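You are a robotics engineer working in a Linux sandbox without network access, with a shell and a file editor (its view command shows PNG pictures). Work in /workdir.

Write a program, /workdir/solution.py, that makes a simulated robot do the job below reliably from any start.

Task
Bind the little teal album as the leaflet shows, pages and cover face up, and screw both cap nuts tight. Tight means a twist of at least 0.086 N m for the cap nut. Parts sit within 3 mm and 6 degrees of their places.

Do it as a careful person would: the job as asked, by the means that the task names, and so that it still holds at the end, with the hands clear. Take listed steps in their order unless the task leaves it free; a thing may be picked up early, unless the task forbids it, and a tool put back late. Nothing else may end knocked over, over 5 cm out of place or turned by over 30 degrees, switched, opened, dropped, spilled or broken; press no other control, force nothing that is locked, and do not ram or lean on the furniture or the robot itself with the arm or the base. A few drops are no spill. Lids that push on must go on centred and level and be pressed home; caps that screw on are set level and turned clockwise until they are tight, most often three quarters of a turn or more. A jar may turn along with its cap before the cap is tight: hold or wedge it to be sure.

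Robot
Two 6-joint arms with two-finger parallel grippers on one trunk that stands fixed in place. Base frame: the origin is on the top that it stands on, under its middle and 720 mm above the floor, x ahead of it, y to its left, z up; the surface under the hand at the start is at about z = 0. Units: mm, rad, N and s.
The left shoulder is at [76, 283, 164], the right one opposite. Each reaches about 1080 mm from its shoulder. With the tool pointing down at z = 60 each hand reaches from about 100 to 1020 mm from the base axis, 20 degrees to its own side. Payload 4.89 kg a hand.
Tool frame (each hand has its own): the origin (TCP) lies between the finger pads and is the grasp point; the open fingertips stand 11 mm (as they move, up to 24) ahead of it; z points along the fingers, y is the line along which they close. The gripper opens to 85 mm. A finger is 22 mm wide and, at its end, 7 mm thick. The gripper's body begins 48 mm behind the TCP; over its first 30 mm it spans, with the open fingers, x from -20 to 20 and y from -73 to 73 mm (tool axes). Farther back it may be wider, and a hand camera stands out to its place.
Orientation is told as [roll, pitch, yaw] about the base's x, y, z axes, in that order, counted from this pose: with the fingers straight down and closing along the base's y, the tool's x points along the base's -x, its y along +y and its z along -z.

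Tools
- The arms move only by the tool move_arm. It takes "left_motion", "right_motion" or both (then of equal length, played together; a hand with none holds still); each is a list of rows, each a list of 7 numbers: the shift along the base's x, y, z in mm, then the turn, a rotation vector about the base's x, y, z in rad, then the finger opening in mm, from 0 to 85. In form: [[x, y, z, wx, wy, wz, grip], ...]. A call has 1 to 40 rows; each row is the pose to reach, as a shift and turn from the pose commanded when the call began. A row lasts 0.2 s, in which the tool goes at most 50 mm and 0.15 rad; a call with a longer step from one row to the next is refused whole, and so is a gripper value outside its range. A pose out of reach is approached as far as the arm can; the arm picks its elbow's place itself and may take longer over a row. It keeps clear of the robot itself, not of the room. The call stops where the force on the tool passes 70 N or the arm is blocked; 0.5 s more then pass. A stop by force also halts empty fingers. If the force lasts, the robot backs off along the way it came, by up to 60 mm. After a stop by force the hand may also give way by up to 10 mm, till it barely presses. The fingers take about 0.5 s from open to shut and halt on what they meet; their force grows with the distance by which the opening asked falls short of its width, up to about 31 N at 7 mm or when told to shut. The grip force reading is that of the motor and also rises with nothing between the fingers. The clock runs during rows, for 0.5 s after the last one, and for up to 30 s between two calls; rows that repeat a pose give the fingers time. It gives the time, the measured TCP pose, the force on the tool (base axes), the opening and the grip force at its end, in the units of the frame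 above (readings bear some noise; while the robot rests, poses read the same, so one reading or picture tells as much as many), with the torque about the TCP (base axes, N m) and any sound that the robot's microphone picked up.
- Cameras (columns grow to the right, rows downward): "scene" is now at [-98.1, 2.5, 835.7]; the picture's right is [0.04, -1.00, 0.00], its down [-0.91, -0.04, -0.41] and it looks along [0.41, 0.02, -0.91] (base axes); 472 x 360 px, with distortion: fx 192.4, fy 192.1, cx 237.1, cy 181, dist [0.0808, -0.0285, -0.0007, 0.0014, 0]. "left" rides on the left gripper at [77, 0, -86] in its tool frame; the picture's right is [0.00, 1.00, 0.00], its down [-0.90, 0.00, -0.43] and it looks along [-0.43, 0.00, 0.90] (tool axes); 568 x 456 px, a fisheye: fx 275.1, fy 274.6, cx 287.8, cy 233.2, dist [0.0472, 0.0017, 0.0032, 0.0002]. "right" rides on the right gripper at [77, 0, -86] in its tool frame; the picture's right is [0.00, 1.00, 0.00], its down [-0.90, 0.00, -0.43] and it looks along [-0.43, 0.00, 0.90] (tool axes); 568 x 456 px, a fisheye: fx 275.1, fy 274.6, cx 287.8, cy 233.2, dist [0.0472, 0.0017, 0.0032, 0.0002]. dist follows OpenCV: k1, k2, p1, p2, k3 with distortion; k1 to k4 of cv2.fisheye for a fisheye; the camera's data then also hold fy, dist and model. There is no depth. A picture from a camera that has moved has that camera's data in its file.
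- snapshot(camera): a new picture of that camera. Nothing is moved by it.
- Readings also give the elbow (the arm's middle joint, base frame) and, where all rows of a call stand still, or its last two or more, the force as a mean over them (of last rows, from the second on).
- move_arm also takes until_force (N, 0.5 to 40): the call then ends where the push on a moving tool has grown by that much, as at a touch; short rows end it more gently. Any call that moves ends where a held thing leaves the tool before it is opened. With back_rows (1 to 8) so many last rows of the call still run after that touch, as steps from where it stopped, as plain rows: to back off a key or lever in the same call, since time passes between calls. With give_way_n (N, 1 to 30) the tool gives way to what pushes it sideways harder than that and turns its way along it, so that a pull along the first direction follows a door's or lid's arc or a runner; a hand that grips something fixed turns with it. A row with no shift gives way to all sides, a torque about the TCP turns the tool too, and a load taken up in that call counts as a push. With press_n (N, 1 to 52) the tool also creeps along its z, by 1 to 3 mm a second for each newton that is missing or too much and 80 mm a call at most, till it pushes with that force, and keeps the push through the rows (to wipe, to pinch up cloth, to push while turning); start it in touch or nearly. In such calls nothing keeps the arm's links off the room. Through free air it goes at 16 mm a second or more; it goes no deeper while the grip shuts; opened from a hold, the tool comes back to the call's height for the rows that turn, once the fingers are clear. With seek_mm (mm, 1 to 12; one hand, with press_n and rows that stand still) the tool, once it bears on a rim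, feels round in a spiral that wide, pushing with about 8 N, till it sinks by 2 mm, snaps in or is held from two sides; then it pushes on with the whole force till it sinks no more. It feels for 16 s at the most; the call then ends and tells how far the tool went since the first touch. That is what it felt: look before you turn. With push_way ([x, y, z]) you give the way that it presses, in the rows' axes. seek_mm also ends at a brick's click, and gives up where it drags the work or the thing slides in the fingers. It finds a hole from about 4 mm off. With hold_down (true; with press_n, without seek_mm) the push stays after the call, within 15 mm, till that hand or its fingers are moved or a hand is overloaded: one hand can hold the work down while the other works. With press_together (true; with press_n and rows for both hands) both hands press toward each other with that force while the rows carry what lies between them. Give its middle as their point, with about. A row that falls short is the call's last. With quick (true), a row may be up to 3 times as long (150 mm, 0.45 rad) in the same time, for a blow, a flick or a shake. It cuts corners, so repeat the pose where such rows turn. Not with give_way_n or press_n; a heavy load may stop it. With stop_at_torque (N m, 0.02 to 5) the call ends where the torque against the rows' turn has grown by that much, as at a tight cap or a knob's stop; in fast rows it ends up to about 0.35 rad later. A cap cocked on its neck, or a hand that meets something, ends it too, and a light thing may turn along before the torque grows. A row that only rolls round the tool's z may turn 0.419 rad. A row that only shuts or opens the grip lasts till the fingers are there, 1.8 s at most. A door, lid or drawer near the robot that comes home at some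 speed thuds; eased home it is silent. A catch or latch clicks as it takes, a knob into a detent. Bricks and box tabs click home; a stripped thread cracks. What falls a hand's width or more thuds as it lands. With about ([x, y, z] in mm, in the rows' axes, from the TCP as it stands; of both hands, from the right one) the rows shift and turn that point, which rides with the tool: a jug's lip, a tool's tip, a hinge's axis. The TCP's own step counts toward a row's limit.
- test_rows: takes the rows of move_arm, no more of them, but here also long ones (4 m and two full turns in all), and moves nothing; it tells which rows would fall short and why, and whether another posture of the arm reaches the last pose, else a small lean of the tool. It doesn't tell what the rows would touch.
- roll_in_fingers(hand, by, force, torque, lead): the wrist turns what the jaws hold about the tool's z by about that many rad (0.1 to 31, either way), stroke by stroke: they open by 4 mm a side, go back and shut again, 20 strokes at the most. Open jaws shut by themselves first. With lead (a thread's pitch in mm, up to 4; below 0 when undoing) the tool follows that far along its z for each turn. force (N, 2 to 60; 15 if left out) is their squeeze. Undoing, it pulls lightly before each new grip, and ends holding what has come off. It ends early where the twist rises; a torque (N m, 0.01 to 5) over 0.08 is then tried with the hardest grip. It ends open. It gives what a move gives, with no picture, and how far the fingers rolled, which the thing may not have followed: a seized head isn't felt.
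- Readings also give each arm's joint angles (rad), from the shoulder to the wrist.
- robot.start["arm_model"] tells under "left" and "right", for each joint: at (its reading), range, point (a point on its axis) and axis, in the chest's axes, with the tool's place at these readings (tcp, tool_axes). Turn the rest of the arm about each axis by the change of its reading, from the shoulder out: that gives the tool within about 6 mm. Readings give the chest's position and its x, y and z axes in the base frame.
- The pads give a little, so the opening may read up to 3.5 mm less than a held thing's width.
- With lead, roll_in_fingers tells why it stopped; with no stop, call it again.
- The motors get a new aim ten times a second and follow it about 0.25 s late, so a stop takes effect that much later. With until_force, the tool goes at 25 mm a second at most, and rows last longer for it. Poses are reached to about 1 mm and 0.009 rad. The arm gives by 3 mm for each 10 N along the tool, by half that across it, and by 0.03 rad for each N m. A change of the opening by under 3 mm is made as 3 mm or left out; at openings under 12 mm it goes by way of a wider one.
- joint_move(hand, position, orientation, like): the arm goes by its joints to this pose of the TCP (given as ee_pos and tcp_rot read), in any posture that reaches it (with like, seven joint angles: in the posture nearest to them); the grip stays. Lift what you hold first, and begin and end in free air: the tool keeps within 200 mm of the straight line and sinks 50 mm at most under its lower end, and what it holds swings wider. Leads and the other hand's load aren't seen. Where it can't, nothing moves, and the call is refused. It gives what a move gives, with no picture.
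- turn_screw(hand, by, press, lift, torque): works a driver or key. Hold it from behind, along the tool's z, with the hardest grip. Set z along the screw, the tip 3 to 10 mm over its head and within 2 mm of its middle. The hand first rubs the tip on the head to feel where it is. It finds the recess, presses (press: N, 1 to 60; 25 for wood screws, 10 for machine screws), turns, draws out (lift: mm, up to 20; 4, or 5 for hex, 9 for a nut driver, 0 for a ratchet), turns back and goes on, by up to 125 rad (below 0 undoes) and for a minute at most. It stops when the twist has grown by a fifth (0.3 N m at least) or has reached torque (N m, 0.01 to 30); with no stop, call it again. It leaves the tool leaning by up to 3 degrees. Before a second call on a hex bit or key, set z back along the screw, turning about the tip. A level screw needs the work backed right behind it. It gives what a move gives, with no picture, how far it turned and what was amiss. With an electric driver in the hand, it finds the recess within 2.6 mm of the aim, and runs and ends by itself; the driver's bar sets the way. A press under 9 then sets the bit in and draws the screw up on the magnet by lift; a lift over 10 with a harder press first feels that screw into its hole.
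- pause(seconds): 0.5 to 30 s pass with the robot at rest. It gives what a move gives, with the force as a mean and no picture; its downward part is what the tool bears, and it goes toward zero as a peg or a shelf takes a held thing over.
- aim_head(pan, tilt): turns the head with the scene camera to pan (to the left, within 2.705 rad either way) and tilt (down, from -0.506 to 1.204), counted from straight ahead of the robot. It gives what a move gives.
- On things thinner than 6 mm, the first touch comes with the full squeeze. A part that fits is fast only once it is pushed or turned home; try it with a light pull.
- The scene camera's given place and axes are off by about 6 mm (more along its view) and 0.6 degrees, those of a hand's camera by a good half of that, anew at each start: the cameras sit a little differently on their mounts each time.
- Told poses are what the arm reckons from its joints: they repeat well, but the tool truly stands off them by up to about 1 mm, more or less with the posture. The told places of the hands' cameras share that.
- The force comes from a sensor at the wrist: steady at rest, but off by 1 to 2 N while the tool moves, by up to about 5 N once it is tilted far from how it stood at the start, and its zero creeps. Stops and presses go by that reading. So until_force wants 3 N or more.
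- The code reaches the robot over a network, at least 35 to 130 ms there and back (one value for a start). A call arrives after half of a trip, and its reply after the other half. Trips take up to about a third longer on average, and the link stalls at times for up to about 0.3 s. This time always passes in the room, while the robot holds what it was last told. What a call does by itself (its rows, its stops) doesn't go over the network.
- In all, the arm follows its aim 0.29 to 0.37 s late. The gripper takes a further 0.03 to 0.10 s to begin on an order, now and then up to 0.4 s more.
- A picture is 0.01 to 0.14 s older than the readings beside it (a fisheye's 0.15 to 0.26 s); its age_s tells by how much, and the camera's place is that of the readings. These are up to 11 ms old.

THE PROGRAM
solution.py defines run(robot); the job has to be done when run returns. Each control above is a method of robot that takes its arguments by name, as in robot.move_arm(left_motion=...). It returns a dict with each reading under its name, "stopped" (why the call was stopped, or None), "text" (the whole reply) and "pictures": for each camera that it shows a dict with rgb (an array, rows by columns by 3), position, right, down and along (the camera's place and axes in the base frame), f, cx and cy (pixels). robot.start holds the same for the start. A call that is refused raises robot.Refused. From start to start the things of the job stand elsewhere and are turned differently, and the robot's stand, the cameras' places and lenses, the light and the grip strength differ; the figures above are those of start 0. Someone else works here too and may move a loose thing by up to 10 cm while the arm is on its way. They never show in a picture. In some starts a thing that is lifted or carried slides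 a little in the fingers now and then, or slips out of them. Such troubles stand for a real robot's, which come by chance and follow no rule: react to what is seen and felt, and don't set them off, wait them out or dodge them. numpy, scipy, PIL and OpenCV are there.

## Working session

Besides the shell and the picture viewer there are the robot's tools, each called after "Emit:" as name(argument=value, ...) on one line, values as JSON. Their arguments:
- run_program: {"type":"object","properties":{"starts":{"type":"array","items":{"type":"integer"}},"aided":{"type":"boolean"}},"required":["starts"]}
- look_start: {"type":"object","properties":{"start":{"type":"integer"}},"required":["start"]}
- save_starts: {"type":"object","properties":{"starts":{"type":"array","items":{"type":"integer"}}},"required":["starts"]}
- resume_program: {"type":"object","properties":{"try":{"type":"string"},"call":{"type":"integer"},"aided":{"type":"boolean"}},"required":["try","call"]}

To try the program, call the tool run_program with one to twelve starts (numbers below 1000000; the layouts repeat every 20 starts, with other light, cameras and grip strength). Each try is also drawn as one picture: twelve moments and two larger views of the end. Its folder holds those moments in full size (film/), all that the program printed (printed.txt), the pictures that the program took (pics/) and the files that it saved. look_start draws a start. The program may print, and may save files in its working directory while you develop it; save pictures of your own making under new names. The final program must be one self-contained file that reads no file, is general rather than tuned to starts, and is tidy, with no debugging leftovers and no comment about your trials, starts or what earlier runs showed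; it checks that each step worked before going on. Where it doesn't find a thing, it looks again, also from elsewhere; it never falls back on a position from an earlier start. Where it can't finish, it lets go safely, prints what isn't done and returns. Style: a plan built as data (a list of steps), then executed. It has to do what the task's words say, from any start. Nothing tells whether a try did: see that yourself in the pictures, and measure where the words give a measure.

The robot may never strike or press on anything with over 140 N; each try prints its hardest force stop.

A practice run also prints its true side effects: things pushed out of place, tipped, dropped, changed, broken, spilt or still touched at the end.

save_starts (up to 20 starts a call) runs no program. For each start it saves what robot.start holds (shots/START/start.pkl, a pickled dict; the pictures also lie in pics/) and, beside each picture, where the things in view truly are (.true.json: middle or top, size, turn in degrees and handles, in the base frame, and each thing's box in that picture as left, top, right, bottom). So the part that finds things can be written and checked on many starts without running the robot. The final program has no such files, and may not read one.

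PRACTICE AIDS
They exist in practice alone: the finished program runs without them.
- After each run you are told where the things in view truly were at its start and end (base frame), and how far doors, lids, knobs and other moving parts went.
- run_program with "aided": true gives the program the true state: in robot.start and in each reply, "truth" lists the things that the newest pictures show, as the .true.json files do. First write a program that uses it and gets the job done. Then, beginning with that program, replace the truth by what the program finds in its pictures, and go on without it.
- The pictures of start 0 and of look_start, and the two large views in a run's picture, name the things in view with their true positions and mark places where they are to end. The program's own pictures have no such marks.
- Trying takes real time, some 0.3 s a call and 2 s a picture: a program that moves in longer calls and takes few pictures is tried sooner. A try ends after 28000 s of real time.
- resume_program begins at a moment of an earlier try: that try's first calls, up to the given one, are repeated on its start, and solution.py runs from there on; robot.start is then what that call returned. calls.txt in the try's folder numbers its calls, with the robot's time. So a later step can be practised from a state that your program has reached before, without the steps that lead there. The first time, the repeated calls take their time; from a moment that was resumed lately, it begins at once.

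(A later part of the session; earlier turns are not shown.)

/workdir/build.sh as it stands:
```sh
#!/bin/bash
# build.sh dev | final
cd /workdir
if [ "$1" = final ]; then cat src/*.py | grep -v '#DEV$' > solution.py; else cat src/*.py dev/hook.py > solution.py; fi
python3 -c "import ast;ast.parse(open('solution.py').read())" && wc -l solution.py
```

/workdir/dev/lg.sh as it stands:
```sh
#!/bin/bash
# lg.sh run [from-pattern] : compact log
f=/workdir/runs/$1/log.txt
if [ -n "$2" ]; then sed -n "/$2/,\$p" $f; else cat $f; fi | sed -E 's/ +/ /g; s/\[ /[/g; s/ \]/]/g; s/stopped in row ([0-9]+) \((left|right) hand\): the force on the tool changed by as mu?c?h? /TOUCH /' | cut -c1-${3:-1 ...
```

```bash
cd /workdir; for s in 1 2 3 4 5 7 8 9; do echo "== $s"; dev/lg.sh 056_start$s | grep -E 'FALL|wipe|MISHAP|push (y|p)|album grasp' | sed -E 's/ lean.*//; s/MISHAP (the )?//' | cut -c1-70 | tr '\n' '|'; echo; done; for s in 2 4 7 8; do echo == $s; dev/lg.sh 056_start$s | grep -B5 -A4 -m1 'wipe' | grep -vE 'board watch' | cut -c1-150; done
```

```text
== 1
[18] yellow page has moved|[25] FALL [2.7 0.83 27.28] hd 0.98|[25] right hand was stopped: stopped in row 14 (right hand): the held |[55] FALL [-7.08 -2.85 17.32] hd 0.11|[57] dropped on purpose|[62] push pink page [300.17 -138.3 47.59] hd -89.39|[63] pink page had to be pushed clear first|
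== 2
[19] FALL [5.06 1.71 19.53] hd -1.11|[21] dropped on purpose|[26] push yellow page [299.78 12.16 44.35] hd 89.08|[27] yellow page had to be pushed clear first|[38] yellow page had to be taken off the album first|[66] FALL [-4.17 0.18 25.32] hd 2.57|[68] dropped on purpose|[72] wipe None [319.12 -64.78 59.1] hd 90.22|[75] pink page did not stay on the posts|
== 3
[19] FALL [-8.41 -2.41 21.05] hd -1.90|[21] dropped on purpose|[26] push yellow page [294.52 -138.3 43.92] hd -90.77|[27] yellow page had to be pushed clear first|[34] push yellow page [291.5 -114.71 42.87] hd -91.53|[35] yellow page had to be pushed clear first|[44] yellow page had to be taken off the album first|[73] FALL [-2.81 3.98 21.97] hd 1.85|[75] dropped on purpose|[79] wipe None [319.5 -64.69 58.6] hd 90.10|
== 4
[19] FALL [6.52 1.36 15.77] hd 0.61|[21] dropped on purpose|[26] push yellow page [300.66 7.95 45.33] hd 90.37|[27] yellow page had to be pushed clear first|[33] yellow page had to be taken off the album first|[62] FALL [-0.01 -1.84 27.59] hd -0.54|[64] dropped on purpose|[71] pink page did not stay on the posts|[75] wipe None [321.73 -63.96 53.2] hd 89.99|[78] pink page did not stay on the posts|[84] pink page had to be taken off the album first|[88] push pink page [386.33 35.78 30.44] hd 89.97|[89] pink page had to be pushed clear first|
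== 5
[19] FALL [-0.51 -3.93 27.51] hd -0.21|[21] dropped on purpose|[26] push yellow page [295.74 15.18 43.99] hd 89.92|[27] yellow page had to be pushed clear first|[31] push yellow page [293.49 -9.47 43.] hd 90.77|[32] yellow page had to be pushed clear first|[38] fingers did not take hold of the yellow page|[43] push yellow page [286.4 -194.37 46.7] hd -100.76|[44] yellow page had to be pushed clear first|[50] yellow page had to be taken off the album first|[78] FALL [0.22 -4.84 16.04] hd 0.51|[80] dropped on purpose|[85] push pink page [296.04 -145.03 45.32] hd -89.43|[86] pink page had to be pushed clear first|
== 7
[19] FALL [-0.68 -1.52 23.86] hd 0.87|[21] dropped on purpose|[25] wipe None [320.81 -65.27 36.9] hd 90.10|[28] yellow page did not stay on the posts|[37] yellow page had to be taken off the album first|[64] FALL [-4.46 -1.39 20.7] hd 1.28|[66] dropped on purpose|[71] push pink page [299.44 -140.5 47.55] hd -89.66|[72] pink page had to be pushed clear first|
== 8
[19] FALL [3.12 0.74 21.37] hd 0.16|[21] dropped on purpose|[25] wipe None [319.75 -65.5 59.1] hd 90.10|[28] yellow page did not stay on the posts|[34] yellow page had to be taken off the album first|[68] FALL [7.36 -5.22 18.54] hd 1.34|[70] dropped on purpose|[75] push pink page [292.58 7.35 43.57] hd 92.01|[76] pink page had to be pushed clear first|
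== 9
[19] FALL [1.99 -2.53 16.31] hd 1.21|[21] dropped on purpose|[26] push yellow page [294.91 112.38 44.11] hd 91.85|[27] yellow page had to be pushed clear first|[32] push yellow page [292.34 88.2 42.82] hd 91.30|[33] yellow page had to be pushed clear first|[42] yellow page had to be taken off the album first|[71] wipe None [319.12 35.53 37.6] hd 89.87|[76] FALL [2.14 1.48 18.31] hd 1.03|[78] dropped on purpose|
== 2
 <cp 6 t=403.2>
[71] on posts? [297.48 -63.66 33.86] hd -88.68 lean [-0.2 -8.8] 0.32 rise [20.34 20.91]
[72] found pink page [299.71 -60.44 27.67] hd -88.58 lean [0.3 -25.2] 0.91
[72] feel TOUCH [320.02 -64.18 59.1] hd 90.22 lean [0.1 0.] [-0.5, -0.4, 2.5]
[72] wipe None [319.12 -64.78 59.1] hd 90.22 lean [0. -0.] [-1.4, 0.5, 3.8]
[74] on posts? [288.09 -62.98 16.39] hd -88.56 lean [-0.2 -0.] 0.99 rise [0.36 0.63]
[75] found pink page [287.92 -62.9 15.17] hd -88.56 lean [0.9 -0.7] 1.0
[75] MISHAP the pink page did not stay on the posts
 <cp 7 t=446.2>
== 4
 <cp 7 t=384.8>
[74] album right spacer strip [322.47 -64.62 13.9] hd -90.83 lean [0. -0.] [0.04, 0.04]
[74] posts [2.97 -0.57 1.39 -1.41] [0.33, 0.38]
[75] feel TOUCH [321.33 -64.46 55.7] hd 89.99 lean [0.1 -0.] [0.1, 0.3, -0.6]
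[75] wipe None [321.73 -63.96 53.2] hd 89.99 lean [0. -0.] [-0.5, -0.5, 3.5]
[77] on posts? [294.24 -62.75 16.18] hd -98.60 lean [0.1 0.3] 0.93 rise [0.17 0.15]
[78] found pink page [293.98 -62.21 15.04] hd -98.54 lean [0.8 -1.1] 0.93
[78] MISHAP the pink page did not stay on the posts
 <cp 8 t=439.6>
== 7
 <cp 1 t=127.0>
[24] on posts? [299.36 -64.75 24.29] hd -88.95 lean [-0. -27.4] 0.78 rise [22.01 22.77]
[25] found yellow page [299.43 -64.93 24.23] hd -88.79 lean [0.2 -28.2] 0.74
[25] feel TOUCH [321.11 -65.27 59.3] hd 90.10 lean [0.1 0.1] [-0.5, 0.4, 0.9]
[25] wipe None [320.81 -65.27 36.9] hd 90.10 lean [0.1 0.1] [0.1, -0.5, 0.3]
[27] on posts? [294.46 -67.85 11.28] hd -81.51 lean [-0.2 -0.4] 0.91 rise [0.11 0.46]
[28] found yellow page [294.42 -67.82 11.2] hd -81.49 lean [0.6 0.1] 0.98
[28] MISHAP the yellow page did not stay on the posts
 <cp 2 t=161.4>
== 8
 <cp 1 t=129.3>
[24] on posts? [298.44 -65.78 27.56] hd -89.95 lean [0.9 -2.6] 0.3 rise [18.1 16.82]
[25] found yellow page [299.67 -68.86 25.43] hd -89.90 lean [0.1 -30.] 0.77
[25] feel TOUCH [320.35 -65.4 59.2] hd 90.10 lean [-0.1 0.2] [0.2, 0.6, 2.2]
[25] wipe None [319.75 -65.5 59.1] hd 90.10 lean [-0. 0.1] [-0.2, 0.2, 4.6]
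[27] on posts? [289.89 -69.52 11.47] hd -90.09 lean [-0.2 -0.1] 0.98 rise [0.39 0.64]
[28] found yellow page [289.85 -69.8 11.27] hd -90.10 lean [0.8 -1.4] 0.99
[28] MISHAP the yellow page did not stay on the posts
 <cp 2 t=169.0>
```

```bash
cd /workdir && ./build.sh final && wc -l solution.py && awk 'length>120{print FILENAME": "FNR": "length}' solution.py; grep -n "DEV" solution.py | head; diff /tmp/final_053.py solution.py | head -400
```

```text
2049 solution.py
2049 solution.py
653a654,660
> def posts_near(tips, views):
>     """Those of the posts' tips that are seen close to these places."""
>     fits = [fit_outline(POST, frame(tip), views, (5, 3, 2, 2), LYING) for tip in tips]
>     return [fit.pose[:3, 3] for fit, tip in zip(fits, tips)
>             if fit.support > 0.52 and np.linalg.norm(fit.pose[:3, 3] - tip) < 2.5]
> 
> 
873,874c880,882
<     def wipe(self, *shifts):
<         """Move sideways through these shifts, pressing down on what is under the fingertips."""
---
>     def rub(self):
>         """Go round in narrowing circles, pressing down on what is under the fingertips."""
>         shifts = [*4 * ring(8), *2 * ring(8), *1.2 * ring(8), np.zeros(3)]
935c943
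<         """Boxes round all that stands or lies on the board."""
---
>         """Boxes round all that stands or lies on the board; without the back cover, its jig's corners are left."""
939a948,950
>         if any(part.kind is BACK for part in without):
>             album = [Box.spanning(self.jig, (47 * x, 75 * x), (16 * y, 36.5 * y), (-BACK.thickness, 0.3))
>                      for x, y in grid((-1, 1), (-1, 1))]
949a961,964
>     def next_layer(self, kind):
>         """Where a leaf of that kind would lie on the stack, in the back cover's frame."""
>         return frame((0, POST_Y - kind.hole_y, self.height + kind.thickness))
> 
1032a1048,1056
>     def off_posts(self, points):
>         """How far each point lies from the nearer post, seen from above."""
>         x, y, _ = placed(inverse(self.jig), np.reshape(points, (-1, 3))).T
>         return np.hypot(np.abs(x) - HOLE_X, y - POST_Y)
> 
>     def out_of_jig(self, tips):
>         """Whether any of these posts' tips is off its place by more than the jig allows."""
>         return (self.off_posts(tips) > 3.2).any()
> 
1035,1039c1059,1060
<         if part.kind is NUT:
<             x, y, z = placed(inverse(self.jig), part.middle)
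<             return np.hypot(abs(x) - HOLE_X, y - POST_Y) < 3.5 and z < POST_HEIGHT + NUT.thickness - 1
<         x, y, z = placed(inverse(self.jig), part.holes()).T
<         return np.hypot(np.abs(x) - HOLE_X, y - POST_Y).max() < 3.5 and z.max() < POST_HEIGHT + 1
---
>         points, rise = (part.middle[None], NUT.thickness - 1) if part.kind is NUT else (part.holes(), 1)
>         return self.off_posts(points).max() < 3.5 and placed(inverse(self.jig), points)[:, 2].max() < POST_HEIGHT + rise
1237a1259,1276
> def snags(bench, part, spot, shift):
>     """Whether a post could catch in a hole of the leaf as it is pushed, which would drag the album along."""
>     if part.kind is NUT:
>         return False
>     holes, tips = part.holes(), placed(bench.jig, POST_TIPS)
> 
>     def gaps(holes):
>         return np.linalg.norm((holes[..., None, :] - tips)[..., :2], axis=-1)
>     track = holes + np.linspace(0, 1, 30)[:, None, None] * shift
>     if gaps(holes).min() < 3.5:    # it can only swing round that post
>         pivot = holes[gaps(holes).min(1).argmin()]
>         lever = np.cross(spot - pivot, unit(shift))[2]
>         if abs(lever) < 10:
>             return True
>         track = np.array([placed(level(pivot, angle), holes - pivot) for angle in np.linspace(0, np.sign(lever), 30)])
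>     return (gaps(track).min(0) < np.minimum(gaps(holes) - 1, 9)).any()
> 
> 
1278c1317,1318
<                for spot, way, cost in rim_spots(part) for distance in (20, 45, 75, 105)]
---
>                for spot, way, cost in rim_spots(part) for distance in (20, 45, 75, 105)
>                if not snags(bench, part, spot, (distance + 8) * way)]
1295a1336
> MOST_TILT = 0.6    # of a leaf in the fingers, for threading it
1450a1492,1495
>     def look_from_both_ends(self, hand, album):
>         spot = placed(album, POST_TIPS.mean(0))
>         return [self.look_at(hand, spot, heading_of(album) + turned, 45) for turned in (0, np.pi)]
> 
1454,1455c1499
<         tips, layers = placed(hand.jig, POST_TIPS), self.bench.layers()[:-3:-1]
<         views = [self.look_at(hand, tips.mean(0), heading_of(hand.jig) + turned, 45) for turned in (0, np.pi)]
---
>         views, layers = self.look_from_both_ends(hand, hand.jig), self.bench.layers()[:-3:-1]
1460,1464c1504,1509
<         if top.score > CERTAIN:
<             holes = placed(top.pose @ inverse(layers[0].pose), POST_TIPS)
<             fits = [fit_outline(POST, frame(hole), views, (5, 3, 2, 2), LYING) for hole in holes]
<             if min(fit.support for fit in fits) > 0.55:
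<                 tips = [fit.pose[:3, 3] for fit in fits]
---
>         holes = placed(top.pose @ inverse(layers[0].pose), POST_TIPS)
>         tips = posts_near(holes if top.score > PLAUSIBLE else placed(hand.jig, POST_TIPS), views)
>         if self.bench.out_of_jig(holes if top.score > PLAUSIBLE else tips) or top.score < CERTAIN and len(tips) < 2:
>             self.seek_album(hand, views)
>         if top.score > (PLAUSIBLE if len(tips) == 2 else CERTAIN):
>             tips = tips if len(tips) == 2 else placed(hand.jig, POST_TIPS)
1468a1514,1561
>     def seek_album(self, hand, views):
>         """Put the album back if it is out of its jig: then its posts show in the holes of
>         its top leaf, or of one that has fallen over them, but not at their own places."""
>         bench, layers = self.bench, self.bench.layers()
>         views = views + [self.look_at(hand, hand.jig[:3, 3], np.pi / 2, 150)]
>         wide = [layer for layer in layers if layer.kind is not SPACER][-1]
>         leaves = [(leaf, layers[-1]) for leaf in find(layers[-1].kind, views) if leaf.score > SURE]
>         leaves += [(leaf, Part(leaf.kind, bench.next_layer(leaf.kind))) for leaf in bench.loose if leaf.kind is not NUT]
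>         for leaf, layer in sorted(leaves, key=lambda pair: np.linalg.norm(pair[0].middle - bench.jig[:3, 3])):
>             backward = leaf.kind is SPACER and leaf.pose[:3, 0] @ hand.jig[:3, 0] < 0
>             album = level(leaf.middle, heading_of(leaf.pose) + np.pi * backward) @ inverse(layer.pose)
>             offset = (album - hand.jig)[:3, 3]
>             if not bench.out_of_jig(placed(album, POST_TIPS)) or tilt_of(leaf.pose) > 0.25 \
>                     or np.linalg.norm(offset) > 130 or abs(offset[2] - 2) > 6:
>                 continue
>             near, guide = self.look_from_both_ends(hand, album), wide if leaf.kind is SPACER else layer
>             album = fit_outline(guide.kind, album @ guide.pose, near).pose @ inverse(guide.pose)
>             tips = placed(album, POST_TIPS)
>             # Brass hardly shows on yellow: of a bound page it is enough that the posts are gone from their places.
>             if layer.kind is not YELLOW or leaf in bench.loose or posts_near(placed(bench.jig, POST_TIPS), near):
>                 tips = posts_near(tips, near)
>             if bench.out_of_jig(tips):
>                 self.return_album(hand, Part(BACK, album))
>                 raise Mishap("the album had to be put back in its jig")
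> 
>     def return_album(self, first, album):
>         """Take the album by the back cover's edges, set it in the jig and rub it down."""
>         self.bench.loose = [part for part in self.bench.loose if part not in self.bench.lying_on(album)]
>         for hand in sorted(self.hands, key=lambda hand: hand is not first):
>             grasp = self.choose_grasp(self.use(hand), album)
>             if grasp:
>                 break
>         else:
>             raise Mishap("there is no room to grasp the album")
>         for each in self.hands:
>             each.jig, each.unsure = at_height(self.bench.jig, each.jig[2, 3]), True
>         self.travel(hand, *grasp.approach(), grip=grasp.opening)
>         hand.move(advanced(grasp.tool, -28))
>         self.close_on(hand, album, grasp)
>         hand.move(shifted(hand.aim, UP * 30), step=6.0)
>         tool = hand.jig @ inverse(hand.load.pose)
>         self.travel(hand, shifted(tool, UP * 20), tool)
>         hand.settle(shifted(tool, UP * 6))
>         hand.feel(shifted(hand.aim, UP * -9))
>         self.let_go(hand, 8.0)
>         self.touch_spine(hand, self.bench.height)
>         hand.rub()
> 
1546c1639,1643
<         self.grip(hand, part, grasp)
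---
>         self.close_on(hand, part, grasp)
>         bench.loose.remove(part)
>         self.pushed.clear()
>         hand.move(shifted(hand.aim, UP * 30), step=6.0)
>         self.check_load(hand)
1574,1575c1671,1672
<     def grip(self, hand, part, grasp):
<         """Lower the fingers round the part, shut them, lift, and see how it sits in them."""
---
>     def close_on(self, hand, part, grasp):
>         """Lower the fingers round the part and shut them."""
1585c1682,1683
<         back += sunk if sunk > 1.0 else 0.0    # or the fingers would take hold of the album as well
---
>         if sunk > 1.0 and kind is not BACK:
>             back += sunk    # or the fingers would take hold of the album as well
1590c1688
<         hand.load = Part(kind, shifted(held, (0, -held[1, 3], 0)))
---
>         hand.load = Part(kind, shifted(held, (0, -held[1, 3], 0)), failures=part.failures)
1594,1598d1691
<         self.bench.loose.remove(part)
<         self.pushed.clear()
<         hand.load.failures = part.failures
<         hand.move(shifted(hand.aim, UP * 30), step=6.0)
<         self.check_load(hand)
1662c1755,1758
<         if hand.holding:
---
>         if hand.load and hand.load.kind is BACK:
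>             self.release()
>             hand.load = None
>         elif hand.holding:
1687c1783
<         return hand.jig @ frame((0, POST_Y - kind.hole_y, self.bench.height + kind.thickness))
---
>         return hand.jig @ self.bench.next_layer(kind)
1701a1798,1801
>         elif self.bench.off_posts(part.holes()).max() < 5.5 and not self.pushed:    # it lies on the posts' tips
>             self.bench.loose.remove(part)
>             self.pushed.append(np.zeros(3))
>             self.press_spine(hand, self.bench.height + kind.thickness)
1708,1709c1808,1809
<             if load.score < PLAUSIBLE or overhang(kind, load.pose) > MOST_OVERHANG or tilt_of(load.pose) > 0.6 \
<                     or hand.opening < kind.width - 5 or abs(load.middle[0]) > 42:
---
>             if load.score < PLAUSIBLE or overhang(kind, load.pose) > MOST_OVERHANG \
>                     or tilt_of(load.pose) > MOST_TILT or hand.opening < kind.width - 5 or abs(load.middle[0]) > 42:
1744a1845,1846
>             if tilt_of(load.pose) > MOST_TILT + 0.05:
>                 raise Mishap(f"the {load.kind.name} has tipped in the fingers")
1769a1872
>                 self.doubt_album()
1780,1781c1883,1884
<     def press_spine(self, hand, height):
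<         """Press between the posts. True if the stack is felt at this height; anything higher is rubbed down."""
---
>     def touch_spine(self, hand, height):
>         """Press between the posts. True if the stack is felt at this height."""
1785,1788c1888,1895
<         if abs(hand.pose[2, 3] - press[2, 3]) < 1.0:
<             return True
<         hand.wipe(*4 * ring(8), *2 * ring(8), *1.2 * ring(8), np.zeros(3))
<         return False
---
>         return abs(hand.pose[2, 3] - press[2, 3]) < 1.0
> 
>     def press_spine(self, hand, height):
>         """The same, but anything higher is rubbed down."""
>         down = self.touch_spine(hand, height)
>         if not down:
>             hand.rub()
>         return down
```

```bash
cd /workdir && cp solution.py /tmp/final_057cand.py && cat dev/stray.py && ./build.sh dev && cat dev/stray.py >> solution.py && python3 -c "import ast;ast.parse(open('solution.py').read())"
```

```text
_home = Job.press_home
_N = {}
def _stray(self, hand, kind):
    rng = _T.setdefault('rng', np.random.default_rng(int(abs(self.robot.start['left_ee_pos'][0]) * 10 + self.robot.start['pictures']['left']['f'] * 1000)))
    step = _T['step']; _N[step] = _N.get(step, 0) + 1
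    if _N[step] > 1 or kind is PINK:
        return _home(self, hand, kind)
    mode = rng.choice(['unbound', 'bound'], p=[0.6, 0.4])
    if mode != 'unbound':
        _home(self, hand, kind)
    a, r = rng.uniform(0, 6.28), rng.choice([rng.uniform(3, 8), rng.uniform(8, 28)])
    off = frame((r * np.cos(a), r * np.sin(a), 3), turn(UP * rng.uniform(-1, 1) * rng.choice([0.03, 0.2])))
    note('STRAY', mode, kind.name, desc(off))
    album = Part(BACK, hand.jig)
    grasp = self.choose_grasp(hand, album)
    self.travel(hand, *grasp.approach(), grip=grasp.opening)
    hand.move(advanced(grasp.tool, -28))
    self.close_on(hand, album, grasp)
    tool = hand.jig @ off @ inverse(hand.load.pose)
    hand.move(shifted(hand.aim, UP * 12), shifted(tool, UP * 6), step=8.0)
    hand.feel(shifted(hand.aim, UP * -9))
    self.let_go(hand, 8.0)
    if mode == 'unbound':
        return _home(self, hand, kind)
    self.doubt_album()
Job.press_home = _stray
del PLAN[4:9]
TRIES = 5
2149 solution.py
```

Emit:
run_program(starts=[1,2,5])

```text
start 1: the program ran to its end; ended at 374 s after 221 calls; force stops 0; side effects: none; picture: runs/057_start1/film.png
truly, at the start (base frame, mm): yellow album page middle [369.0, -243.0, 15.0], turned 133.0 degrees; spacer strip middle [319.0, 64.0, 8.0], turned -39.0 degrees; pink album page middle [424.0, 289.0, 14.0], turned 167.0 degrees; spacer strip middle [216.0, -206.0, 7.0], turned -61.0 degrees; cream album page middle [359.0, 152.0, 15.0], turned 136.0 degrees; front cover middle [290.0, -395.0, 18.0], turned -88.0 degrees; cap nut middle [209.0, -158.0, 6.0], turned -73.0 degrees; cap nut middle [346.0, -441.0, 12.0], turned 152.0 degrees; quilt square middle [818.0, -382.0, 160.0], its own corners [[973.0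, -210.0, 160.0], [669.0, -228.0, 163.0], [674.0, -534.0, 161.0], [977.0, -518.0, 167.0]], 100% lying open; ironing board middle [820.0, -350.0, -281.0], turned -90.0 degrees; iron heat dial middle [820.0, 45.0, 238.0], turned to 0.0 degrees (shut 0.0, open 270.0); iron middle [820.0, 60.0, 235.0], turned -90.0 degrees; album leaflet middle [570.0, -65.0, 133.0], turned -90.0 degrees
truly, at the end (base frame, mm): yellow album page middle [323.0, -65.0, 14.0], turned -91.0 degrees; spacer strip middle [319.0, 64.0, 8.0], turned -39.0 degrees; pink album page middle [424.0, 289.0, 14.0], turned 167.0 degrees; spacer strip middle [216.0, -206.0, 7.0], turned -61.0 degrees; cream album page middle [359.0, 151.0, 15.0], turned 136.0 degrees; front cover middle [290.0, -395.0, 18.0], turned -88.0 degrees; cap nut middle [209.0, -158.0, 6.0], turned -73.0 degrees; cap nut middle [346.0, -441.0, 12.0], turned 152.0 degrees; album leaflet middle [570.0, -65.0, 133.0], turned -90.0 degrees
truly, parts that move: iron heat dial turns from 0 (shut) to 270 (open) degrees: 0 at the start, 0 to 0 on the way, 0 at the end
Setback: the yellow page did not stay on the posts
Setback: the right hand was stopped: stopped in row 6 (right hand): the held thing left the tool; the commanded pose is now the measured one
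Setback: the yellow page did not stay on the posts
Setback: the fingers did not take hold of the yellow page
Setback: the yellow page is no longer where it was
Stopped: the yellow page is no longer where it was. Not done: thread the yellow page onto the posts; thread the spacer strip onto the posts; thread the pink page onto the posts

start 2: the program ran to its end; ended at 836 s after 424 calls; force stops 0; side effects: none; picture: runs/057_start2/film.png
truly, at the start (base frame, mm): yellow album page middle [407.0, -160.0, 16.0], turned -93.0 degrees; spacer strip middle [311.0, 63.0, 16.0], turned -167.0 degrees; pink album page middle [362.0, 199.0, 15.0], turned -162.0 degrees; spacer strip middle [246.0, -288.0, 8.0], turned 155.0 degrees; cream album page middle [402.0, 4.0, 13.0], turned -108.0 degrees; front cover middle [290.0, -395.0, 18.0], turned -88.0 degrees; cap nut middle [241.0, -101.0, 12.0], turned 18.0 degrees; cap nut middle [236.0, 8.0, 12.0], turned -162.0 degrees; iron heat dial middle [820.0, 45.0, 238.0], turned to 0.0 degrees (shut 0.0, open 270.0); iron middle [820.0, 60.0, 235.0], turned -90.0 degrees; album leaflet middle [570.0, -65.0, 133.0], turned -90.0 degrees; quilt square middle [818.0, -382.0, 160.0], its own corners [[973.0, -210.0, 160.0], [669.0, -227.0, 163.0], [674.0, -534.0, 161.0], [977.0, -518.0, 167.0]], 100% lying open; ironing board middle [820.0, -350.0, -281.0], turned -90.0 degrees; album project board middle [340.0, -65.0, 8.0], turned -90.0 degrees; back cover middle [300.0, -65.0, 20.0], turned -90.0 degrees
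truly, at the end (base frame, mm): yellow album page middle [300.0, -61.0, 13.0], turned -90.0 degrees; spacer strip middle [320.0, -61.0, 14.0], turned 90.0 degrees; pink album page middle [362.0, 198.0, 15.0], turned -162.0 degrees; spacer strip middle [247.0, -288.0, 8.0], turned 155.0 degrees; cream album page middle [402.0, 4.0, 13.0], turned -108.0 degrees; front cover middle [290.0, -395.0, 18.0], turned -88.0 degrees; cap nut middle [234.0, -101.0, 12.0], turned 17.0 degrees; cap nut middle [236.0, 8.0, 12.0], turned -162.0 degrees; album leaflet middle [570.0, -65.0, 133.0], turned -90.0 degrees
truly, parts that move: iron heat dial turns from 0 (shut) to 270 (open) degrees: 0 at the start, 0 to 0 on the way, 0 at the end
Setback: the yellow page did not stay on the posts
Setback: the album had to be put back in its jig
Setback: the spacer strip did not stay on the posts
Setback: the album had to be put back in its jig
Setback: the spacer strip does not lie down on the stack
Setback: the spacer strip does not lie down on the stack
Setback: the fingers did not take hold of the spacer strip
Stopped: the fingers did not take hold of the spacer strip. Not done: thread the spacer strip onto the posts; thread the pink page onto the posts

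start 5: the program ran to its end; ended at 479 s after 285 calls; force stops 0; side effects: none; picture: runs/057_start5/film.png
truly, at the start (base frame, mm): yellow album page middle [409.0, -210.0, 16.0], turned -80.0 degrees; spacer strip middle [224.0, 64.0, 8.0], turned -27.0 degrees; pink album page middle [339.0, 293.0, 15.0], turned 71.0 degrees; spacer strip middle [310.0, -310.0, 17.0], turned 66.0 degrees; cream album page middle [350.0, 133.0, 14.0], turned 58.0 degrees; front cover middle [290.0, -395.0, 18.0], turned -88.0 degrees; cap nut middle [318.0, -251.0, 12.0], turned 58.0 degrees; cap nut middle [428.0, -379.0, 12.0], turned -35.0 degrees; quilt square middle [818.0, -382.0, 160.0], its own corners [[973.0, -210.0, 160.0], [669.0, -228.0, 163.0], [674.0, -534.0, 161.0], [977.0, -518.0, 167.0]], 100% lying open; iron heat dial middle [820.0, 45.0, 238.0], turned to 0.0 degrees (shut 0.0, open 270.0); iron middle [820.0, 60.0, 235.0], turned -90.0 degrees; ironing board middle [820.0, -350.0, -281.0], turned -90.0 degrees; album leaflet middle [570.0, -65.0, 133.0], turned -90.0 degrees; album project board middle [340.0, -65.0, 8.0], turned -90.0 degrees
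truly, at the end (base frame, mm): yellow album page middle [300.0, -66.0, 12.0], turned -90.0 degrees; spacer strip middle [224.0, 64.0, 8.0], turned -27.0 degrees; pink album page middle [301.0, -66.0, 17.0], turned -90.0 degrees; cream album page middle [350.0, 133.0, 14.0], turned 58.0 degrees; front cover middle [290.0, -395.0, 18.0], turned -87.0 degrees; cap nut middle [318.0, -251.0, 12.0], turned 58.0 degrees; cap nut middle [428.0, -379.0, 12.0], turned -35.0 degrees; album leaflet middle [570.0, -65.0, 133.0], turned -90.0 degrees
truly, parts that move: iron heat dial turns from 0 (shut) to 270 (open) degrees: 0 at the start, 0 to 0 on the way, 0 at the end
Setback: the album had to be put back in its jig
Setback: the album had to be put back in its jig
The album is bound.
```

```bash
cd /workdir && cat dev/lg.sh; for s in 1 2; do echo == $s; grep -v "^look\|^pic" runs/057_start$s/log.txt | cut -c1-220 | tail -70; done
```

```text
#!/bin/bash
# lg.sh run [from-pattern] : compact log
f=/workdir/runs/$1/log.txt
if [ -n "$2" ]; then sed -n "/$2/,\$p" $f; else cat $f; fi | sed -E 's/ +/ /g; s/\[ /[/g; s/ \]/]/g; s/stopped in row ([0-9]+) \((left|right) hand\): the force on the tool changed by as mu?c?h? /TOUCH /' | cut -c1-${3:-190}
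== 1
[17] grasp [ 373.49 -247.57   29.12] hd 133.03 lean [-5.4 -1. ] open 64.0 grounded False cost 0.22
[18] last look [ 368.3  -242.93   13.67] hd 133.04 lean [-6.7  0.4] 0.98
[18] feel None [ 373.59 -246.75   32.9 ] hd 132.79 lean [-5.3 -1. ] [0.1, -0.1, 0.3]
[18] feel None [ 373.09 -247.75   29.4 ] hd 132.79 lean [-5.3 -1. ] [0.0, -0.2, 0.6]
[18] gripped opening 55.7 force 17.6 [-0.5, -0.4, 0.8] short 0.5
[19] in hand [ -8.08   0.13 -14.36] hd -179.85 lean [-1.9 -0. ] 0.92 was [ -7.99   0.   -14.98] hd -179.77 lean [-1.5 -0.2] opening 55.7
[20] board watch ['left'] [ 0.62  0.77 -0.  ] hd 0.03 lean [-0. -0.] 0.96 0.89 [0.75 0.91 1.    nan]
[21] in hand [ -8.14   0.13 -14.28] hd -179.90 lean [-2.1 -0. ] 0.92 was [ -8.08   0.13 -14.36] hd -179.85 lean [-1.9 -0. ] opening 55.7
[22] in hand [ -8.17   0.15 -14.28] hd -179.89 lean [-2.2 -0. ] 0.92 was [ -8.14   0.13 -14.28] hd -179.90 lean [-2.1 -0. ] opening 55.7
[22] line up [-0.09 -0.07  0.1  -0.26 -0.07  0.11] nudge [0. 0. 0.]
[22] feel None [300.39 -56.55  31.1 ] hd -90.10 lean [0.  2.2] [-0.2, -0.1, 0.6]
[23] in hand [ -8.21   0.13 -14.28] hd -179.92 lean [-2.1 -0. ] 0.79 was [ -8.17   0.15 -14.28] hd -179.89 lean [-2.2 -0. ] opening 55.7
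[23] lowered [299.59 -64.88  16.96] hd -90.05 lean [ 0. -0.] holes [-40.23  19.88   8.39  39.77  20.03   8.35]
[23] STRAY unbound yellow page [-5.2   1.46  3.  ] hd 3.90 lean [0. 0.]
[23] feel None [299.29 -61.65  31.  ] hd -90.27 lean [-9.   0.1] [0.1, 0.4, -0.2]
[23] feel stopped in row 10 (right hand): the force on the tool changed by as mu [299.49 -62.35  24.8 ] hd -90.27 lean [-9.  0.] [-0.2, -0.2, 0.5]
[23] sunk 3.83
[23] gripped opening 56.8 force 17.8 [-1.0, -0.6, 4.0] short -2.45
[23] feel stopped in row 9 (right hand): the force on the tool changed by as muc [301.19 -56.45  29.8 ] hd -86.09 lean [-9.3 -0.9] [-0.3, -0.6, 0.8]
[25] on posts? [301.53 -59.35  13.77] hd -86.19 lean [0.4 0.2] 0.83 rise [3.42 2.83]
[26] found yellow page [301.6  -58.92  12.71] hd -86.12 lean [ 0.6 -0.6] 0.91
[26] MISHAP the yellow page did not stay on the posts
   <cp 1 t=150.6>
[27] board watch ['left'] [ 0.51  0.73 -0.  ] hd 0.02 lean [-0. -0.] 0.96 0.91 [0.81 0.91 1.    nan]
[29] album right back cover [298.76 -66.04   8.6 ] hd -90.05 lean [-0. -0.] [0.0]
[29] posts [4.12 2.33 0.21 1.26] [0.43, 0.39]
[32] album? yellow page [301.59 -58.82  11.44] hd -86.20 lean [-0.1 -1.1] 0.91
[32] posts [0.7  0.52 0.6  1.15] [0.64, 0.0]
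[32] album grasp [301.59 -58.82  11.44] hd -86.20 lean [-0.1 -1.1] [301.31 -58.8   26.36] hd -86.20 lean [-0.1 -1.1] 65.0 0.34
[32] feel None [301.09 -58.85  30.8 ] hd -86.38 lean [-0.2 -1.1] [-0.3, 0.1, 1.2]
[32] feel stopped in row 11 (right hand): the force on the tool changed by as mu [301.39 -58.85  23.8 ] hd -86.38 lean [-0.2 -1. ] [-0.1, -0.2, 1.3]
[32] sunk 3.87
[32] gripped opening 57.2 force 17.8 [-0.4, -0.3, 1.2] short -2.56
[32] MISHAP the right hand was stopped: stopped in row 6 (right hand): the held thing left the tool; the commanded pose is now the measured one
   <cp 2 t=202.4>
[33] board watch ['left'] [ 0.59  0.75 -0.  ] hd 0.03 lean [-0.  0.] 0.96 0.89 [0.75 0.91 1.    nan]
[36] found yellow page [302.39 -64.54  25.78] hd -89.84 lean [  0.  -31.5] 0.86
[38] album right back cover [306.67 -64.99   8.6 ] hd -89.90 lean [0. 0.] [0.0]
[38] posts [ 0.27 -0.98  1.39 -2.84] [0.4, 0.08]
[41] album? spacer strip [303.46  42.1    8.12] hd -29.15 lean [9.7 6.7] 0.99
[41] posts [ 0.94 -1.64  1.38 -4.8 ] [0.0, 0.39]
[41] feel stopped in row 12 (right hand): the force on the tool changed by as mu [320.29 -64.35  61.6 ] hd 89.82 lean [-0.1  0. ] [-0.9, 0.5, 2.6]
[41] wipe None [320.39 -65.05  56.1 ] hd 89.82 lean [-0.1  0. ] [-1.1, -0.2, 4.6]
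[43] on posts? [299.97 -64.81   9.63] hd -90.23 lean [0.3 0.5] 0.0 rise [-0.96 -1.35]
[44] found yellow page [330.15 -64.96  26.17] hd -90.69 lean [ -0.1 -27.7] 0.84
[44] MISHAP the yellow page did not stay on the posts
   <cp 3 t=274.7>
[45] board watch ['left'] [ 0.61  0.83 -0.  ] hd 0.03 lean [-0. -0.] 0.96 0.89 [0.75 0.91 1.    nan]
[47] album right back cover [299.08 -66.11   8.6 ] hd -89.44 lean [0. 0.] [0.0]
[47] posts [ 0.19  2.95 -0.17  3.62] [0.29, 0.32]
[50] album? spacer strip [299.98  42.4    4.99] hd -29.05 lean [9.1 6.5] 0.99
[50] posts [ 0.    0.   -1.56  0.2 ] [0.0, 0.36]
[51] inspect yellow page [329.99 -64.9   26.51] hd -90.85 lean [ -0.5 -28. ] 0.81 
[51] grasp [330.48 -63.98  31.31] hd -90.85 lean [-9.2  0.1] open 64.0 grounded False cost 2.43
[52] last look [329.87 -64.99  26.64] hd -90.72 lean [ -0.3 -28. ] 0.84
[52] feel None [330.49 -63.35  35.3 ] hd -90.68 lean [-9.2  0.1] [-0.5, 0.0, -0.2]
[52] feel None [330.19 -64.45  31.7 ] hd -90.68 lean [-9.2  0.1] [0.0, -0.2, 0.0]
[52] gripped opening 52.1 force 1.8 [-0.3, 0.0, 0.0] short 0.22
[52] MISHAP the fingers did not take hold of the yellow page
   <cp 4 t=323.8>
[53] board watch ['left'] [ 0.55  0.77 -0.  ] hd 0.02 lean [-0. -0.] 0.96 0.85 [0.62 0.91 1.    nan]
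[55] album right back cover [298.45 -66.02   8.6 ] hd -90.04 lean [0. 0.] [0.0]
[55] posts [0.28 0.13 1.81 3.01] [0.33, 0.43]
[58] album? spacer strip [303.79  43.45  10.94] hd -27.31 lean [7.6 5.9] 0.99
[58] posts [0.   0.   0.45 2.29] [0.0, 0.29]
[59] gone yellow page [329.92 -64.96  26.61] hd -90.78 lean [ -0.4 -28. ] 0.0
[59] found yellow page [323.12 -64.76  12.77] hd -90.88 lean [-0.7 -0.5] 0.98
[59] MISHAP the yellow page is no longer where it was
   <cp 5 t=369.2>
[60] board watch ['left'] [ 0.6   0.81 -0.  ] hd 0.03 lean [-0. -0.] 0.96 0.89 [0.75 0.91 1.    nan]
== 2
[59] album? spacer strip [274.81 -71.24  12.56] hd -97.28 lean [-0.5  2.1] 0.6
[59] posts [ 0.43  2.16  0.02 -0.36] [0.44, 0.6]
[59] album grasp [274.81 -71.24  12.56] hd -97.28 lean [-0.5  2.1] [274.95 -71.07  26.91] hd -97.28 lean [-0.7  0.7] 65.0 0.08
[59] feel None [275.16 -70.47  31.1 ] hd -97.21 lean [-0.5  0.7] [-0.3, 1.3, 0.8]
[59] feel None [275.16 -70.67  27.3 ] hd -97.21 lean [-0.5  0.7] [-0.9, 0.4, 1.3]
[59] sunk 3.99
[59] gripped opening 55.9 force 19.0 [-1.7, -0.1, 6.4] short 0.39
[59] feel stopped in row 4 (right hand): the force on the tool changed by as muc [298.86 -63.27  30.3 ] hd -90.22 lean [-0.1 -1.9] [0.0, -0.5, 1.5]
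[59] feel stopped in row 34 (right hand): the force on the tool changed by as mu [319.06 -64.57  39.2 ] hd 90.39 lean [0.1 0. ] [-0.3, 0.8, 1.0]
[59] wipe None [318.76 -64.27  38.7 ] hd 90.39 lean [0.2 0. ] [-1.6, -1.2, 6.4]
[59] MISHAP the album had to be put back in its jig
   <cp 5 t=448.4>
[60] board watch ['left'] [ 0.09  0.97 -0.  ] hd 0.07 lean [-0. -0.] 0.96 0.96 [0.94 0.95 1.    nan]
[63] shifted cap nut [ 235.82 -101.34   20.82] hd 0.00 lean [ 0. -0.] to [ 232.67 -100.8    19.06] hd 0.00 lean [-0. -0.] 0.99
[63] found spacer strip [319.12 -63.9   16.75] hd 90.43 lean [ 0.8 12.1] 0.83
[65] album right yellow page [298.43 -63.67  11.  ] hd -89.34 lean [-0.  0.] [0.45, 0.0]
[65] posts [ 1.15 -0.65  0.38 -0.88] [0.64, 0.71]
[67] on posts? [318.97 -63.53  15.63] hd -89.52 lean [1.3 1.7] 0.74 rise [2.51 0.74]
[67] feel stopped in row 33 (right hand): the force on the tool changed by as mu [319.06 -63.97  39.  ] hd 90.39 lean [-0.   0.1] [0.3, 1.6, 2.5]
[67] wipe None [318.66 -64.07  38.8 ] hd 90.39 lean [-0.   0.1] [-1.4, -1.0, 6.1]
[69] on posts? [319.64 -63.45  15.77] hd -89.75 lean [1.2 2. ] 0.77 rise [2.59 0.95]
[69] feel stopped in row 33 (right hand): the force on the tool changed by as mu [319.26 -63.87  39.  ] hd 90.79 lean [-0.   0.1] [-0.7, 0.9, 1.8]
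[69] wipe None [319.46 -63.97  38.9 ] hd 90.79 lean [0.1 0.1] [-1.0, 0.1, 4.2]
[71] on posts? [320.   -62.64  15.35] hd -89.77 lean [1.1 2.1] 0.78 rise [2.12 0.58]
[71] feel stopped in row 33 (right hand): the force on the tool changed by as mu [319.16 -63.87  39.2 ] hd 90.50 lean [-0.3 -0. ] [0.5, 0.5, 2.5]
[71] wipe None [318.66 -63.57  38.9 ] hd 90.39 lean [ 0.  -0.1] [-1.5, -0.2, 6.2]
[73] on posts? [318.51 -62.62  15.47] hd -89.71 lean [1.3 2.1] 0.71 rise [2.35 0.58]
[73] feel stopped in row 33 (right hand): the force on the tool changed by as mu [318.96 -64.07  39.1 ] hd 90.73 lean [-0.2  0.1] [0.3, 1.0, 1.7]
[73] wipe None [319.06 -64.47  38.9 ] hd 90.73 lean [-0.1  0.1] [-1.0, 0.0, 3.4]
[75] on posts? [320.23 -62.65  15.52] hd -90.19 lean [1.2 2.1] 0.72 rise [2.37 0.67]
[75] feel stopped in row 33 (right hand): the force on the tool changed by as mu [318.86 -63.87  39.1 ] hd 90.27 lean [ 0. -0.] [-0.4, 0.7, 2.3]
[75] wipe None [319.16 -63.57  38.9 ] hd 90.27 lean [0.1 0. ] [-1.7, -0.3, 6.4]
[75] MISHAP the spacer strip does not lie down on the stack
   <cp 6 t=605.0>
[76] board watch ['left'] [ 0.11  1.05 -0.  ] hd 0.06 lean [-0. -0.] 0.96 0.96 [0.94 0.95 1.    nan]
[78] album right yellow page [298.62 -63.58  11.  ] hd -89.85 lean [0. 0.] [0.64, 0.0]
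[78] posts [-0.46  0.09 -0.73 -0.14] [0.68, 0.68]
[78] feel stopped in row 34 (right hand): the force on the tool changed by as mu [317.96 -63.67  39.1 ] hd 90.22 lean [ 0. -0.] [-0.5, 0.5, 2.0]
[78] wipe None [318.06 -63.97  38.9 ] hd 90.22 lean [ 0. -0.] [-1.7, -0.2, 6.1]
[80] on posts? [318.16 -62.67  15.21] hd -90.21 lean [0.8 2.6] 0.71 rise [1.79 0.63]
[80] feel stopped in row 33 (right hand): the force on the tool changed by as mu [317.96 -63.37  39.1 ] hd 89.87 lean [ 0.1 -0. ] [0.3, 0.8, 1.8]
[80] wipe None [318.26 -63.27  39.1 ] hd 89.93 lean [-0.1 -0.1] [-0.8, -0.6, 3.8]
[82] on posts? [319.07 -63.11  15.37] hd -90.14 lean [0.8 1.6] 0.66 rise [1.95 0.79]
[82] feel stopped in row 34 (right hand): the force on the tool changed by as mu [317.76 -63.77  39.1 ] hd 89.99 lean [-0.1  0.2] [-0.6, 0.2, 2.1]
[82] wipe None [317.96 -63.67  39.  ] hd 90.10 lean [ 0.  -0.1] [-1.5, 0.3, 3.9]
[84] on posts? [318.32 -62.78  15.55] hd -89.90 lean [1.1 1.8] 0.79 rise [2.31 0.79]
[84] feel stopped in row 33 (right hand): the force on the tool changed by as mu [318.46 -63.67  39.3 ] hd 89.99 lean [0.  0.3] [-1.1, 0.8, 1.9]
[84] wipe None [318.16 -63.87  39.2 ] hd 90.05 lean [0.1 0.1] [-0.9, -0.2, 3.5]
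[86] on posts? [318.97 -62.28  15.32] hd -90.28 lean [0.9 1.8] 0.76 rise [1.93 0.71]
[86] feel stopped in row 33 (right hand): the force on the tool changed by as mu [318.46 -63.47  38.9 ] hd 90.22 lean [-0.2 -0. ] [-0.6, 0.9, 1.4]
[86] wipe None [318.36 -63.27  38.6 ] hd 90.22 lean [ 0.2 -0.2] [-1.1, -1.1, 5.6]
[88] on posts? [317.84 -62.84  15.4 ] hd -90.04 lean [1.  2.5] 0.67 rise [2.07 0.73]
[88] feel stopped in row 33 (right hand): the force on the tool changed by as mu [318.06 -63.47  39.1 ] hd 89.99 lean [-0.1  0.1] [0.0, 0.9, 2.3]
[88] wipe None [317.96 -63.47  38.8 ] hd 89.99 lean [-0.  -0.1] [-1.3, -0.6, 6.1]
[88] MISHAP the spacer strip does not lie down on the stack
   <cp 7 t=770.0>
[89] board watch ['left'] [ 0.07  1.08 -0.  ] hd 0.06 lean [-0. -0.] 0.96 0.96 [0.94 0.95 1.    nan]
[91] album right yellow page [299.27 -61.06  11.  ] hd -90.28 lean [-0.  0.] [0.52, 0.0]
[91] posts [ 0.17 -1.06 -0.18 -1.31] [0.69, 0.71]
[94] album? cream page [401.24   4.23   9.82] hd -107.58 lean [ 4.2 -1.5] 0.93
[94] posts [ 0.04 -1.07  2.85  1.03] [0.07, 0.05]
[96] inspect spacer strip [319.63 -61.64  16.93] hd -90.51 lean [ 0.7 -0.8] 0.79 
[96] grasp [319.33 -58.    39.85] hd -90.64 lean [-8.4 -0.8] open 22.0 grounded True cost 1.04
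[97] last look [319.45 -61.07  18.48] hd -90.66 lean [-1.  0.] 0.79
[97] feel None [318.66 -57.47  43.6 ] hd -90.79 lean [-8.1 -1.3] [-1.0, -0.3, 1.2]
[97] feel stopped in row 7 (right hand): the force on the tool changed by as muc [318.76 -57.47  41.  ] hd -90.79 lean [-8.  -1.2] [-1.1, 1.0, 2.1]
[97] gripped opening 9.6 force 0.0 [-1.3, 1.6, 0.9] short 1.47
[97] MISHAP the fingers did not take hold of the spacer strip
   <cp 8 t=827.4>
[98] board watch ['left'] [ 0.09  1.03 -0.  ] hd 0.05 lean [-0. -0.] 0.96 0.96 [0.94 0.95 1.    nan]
```

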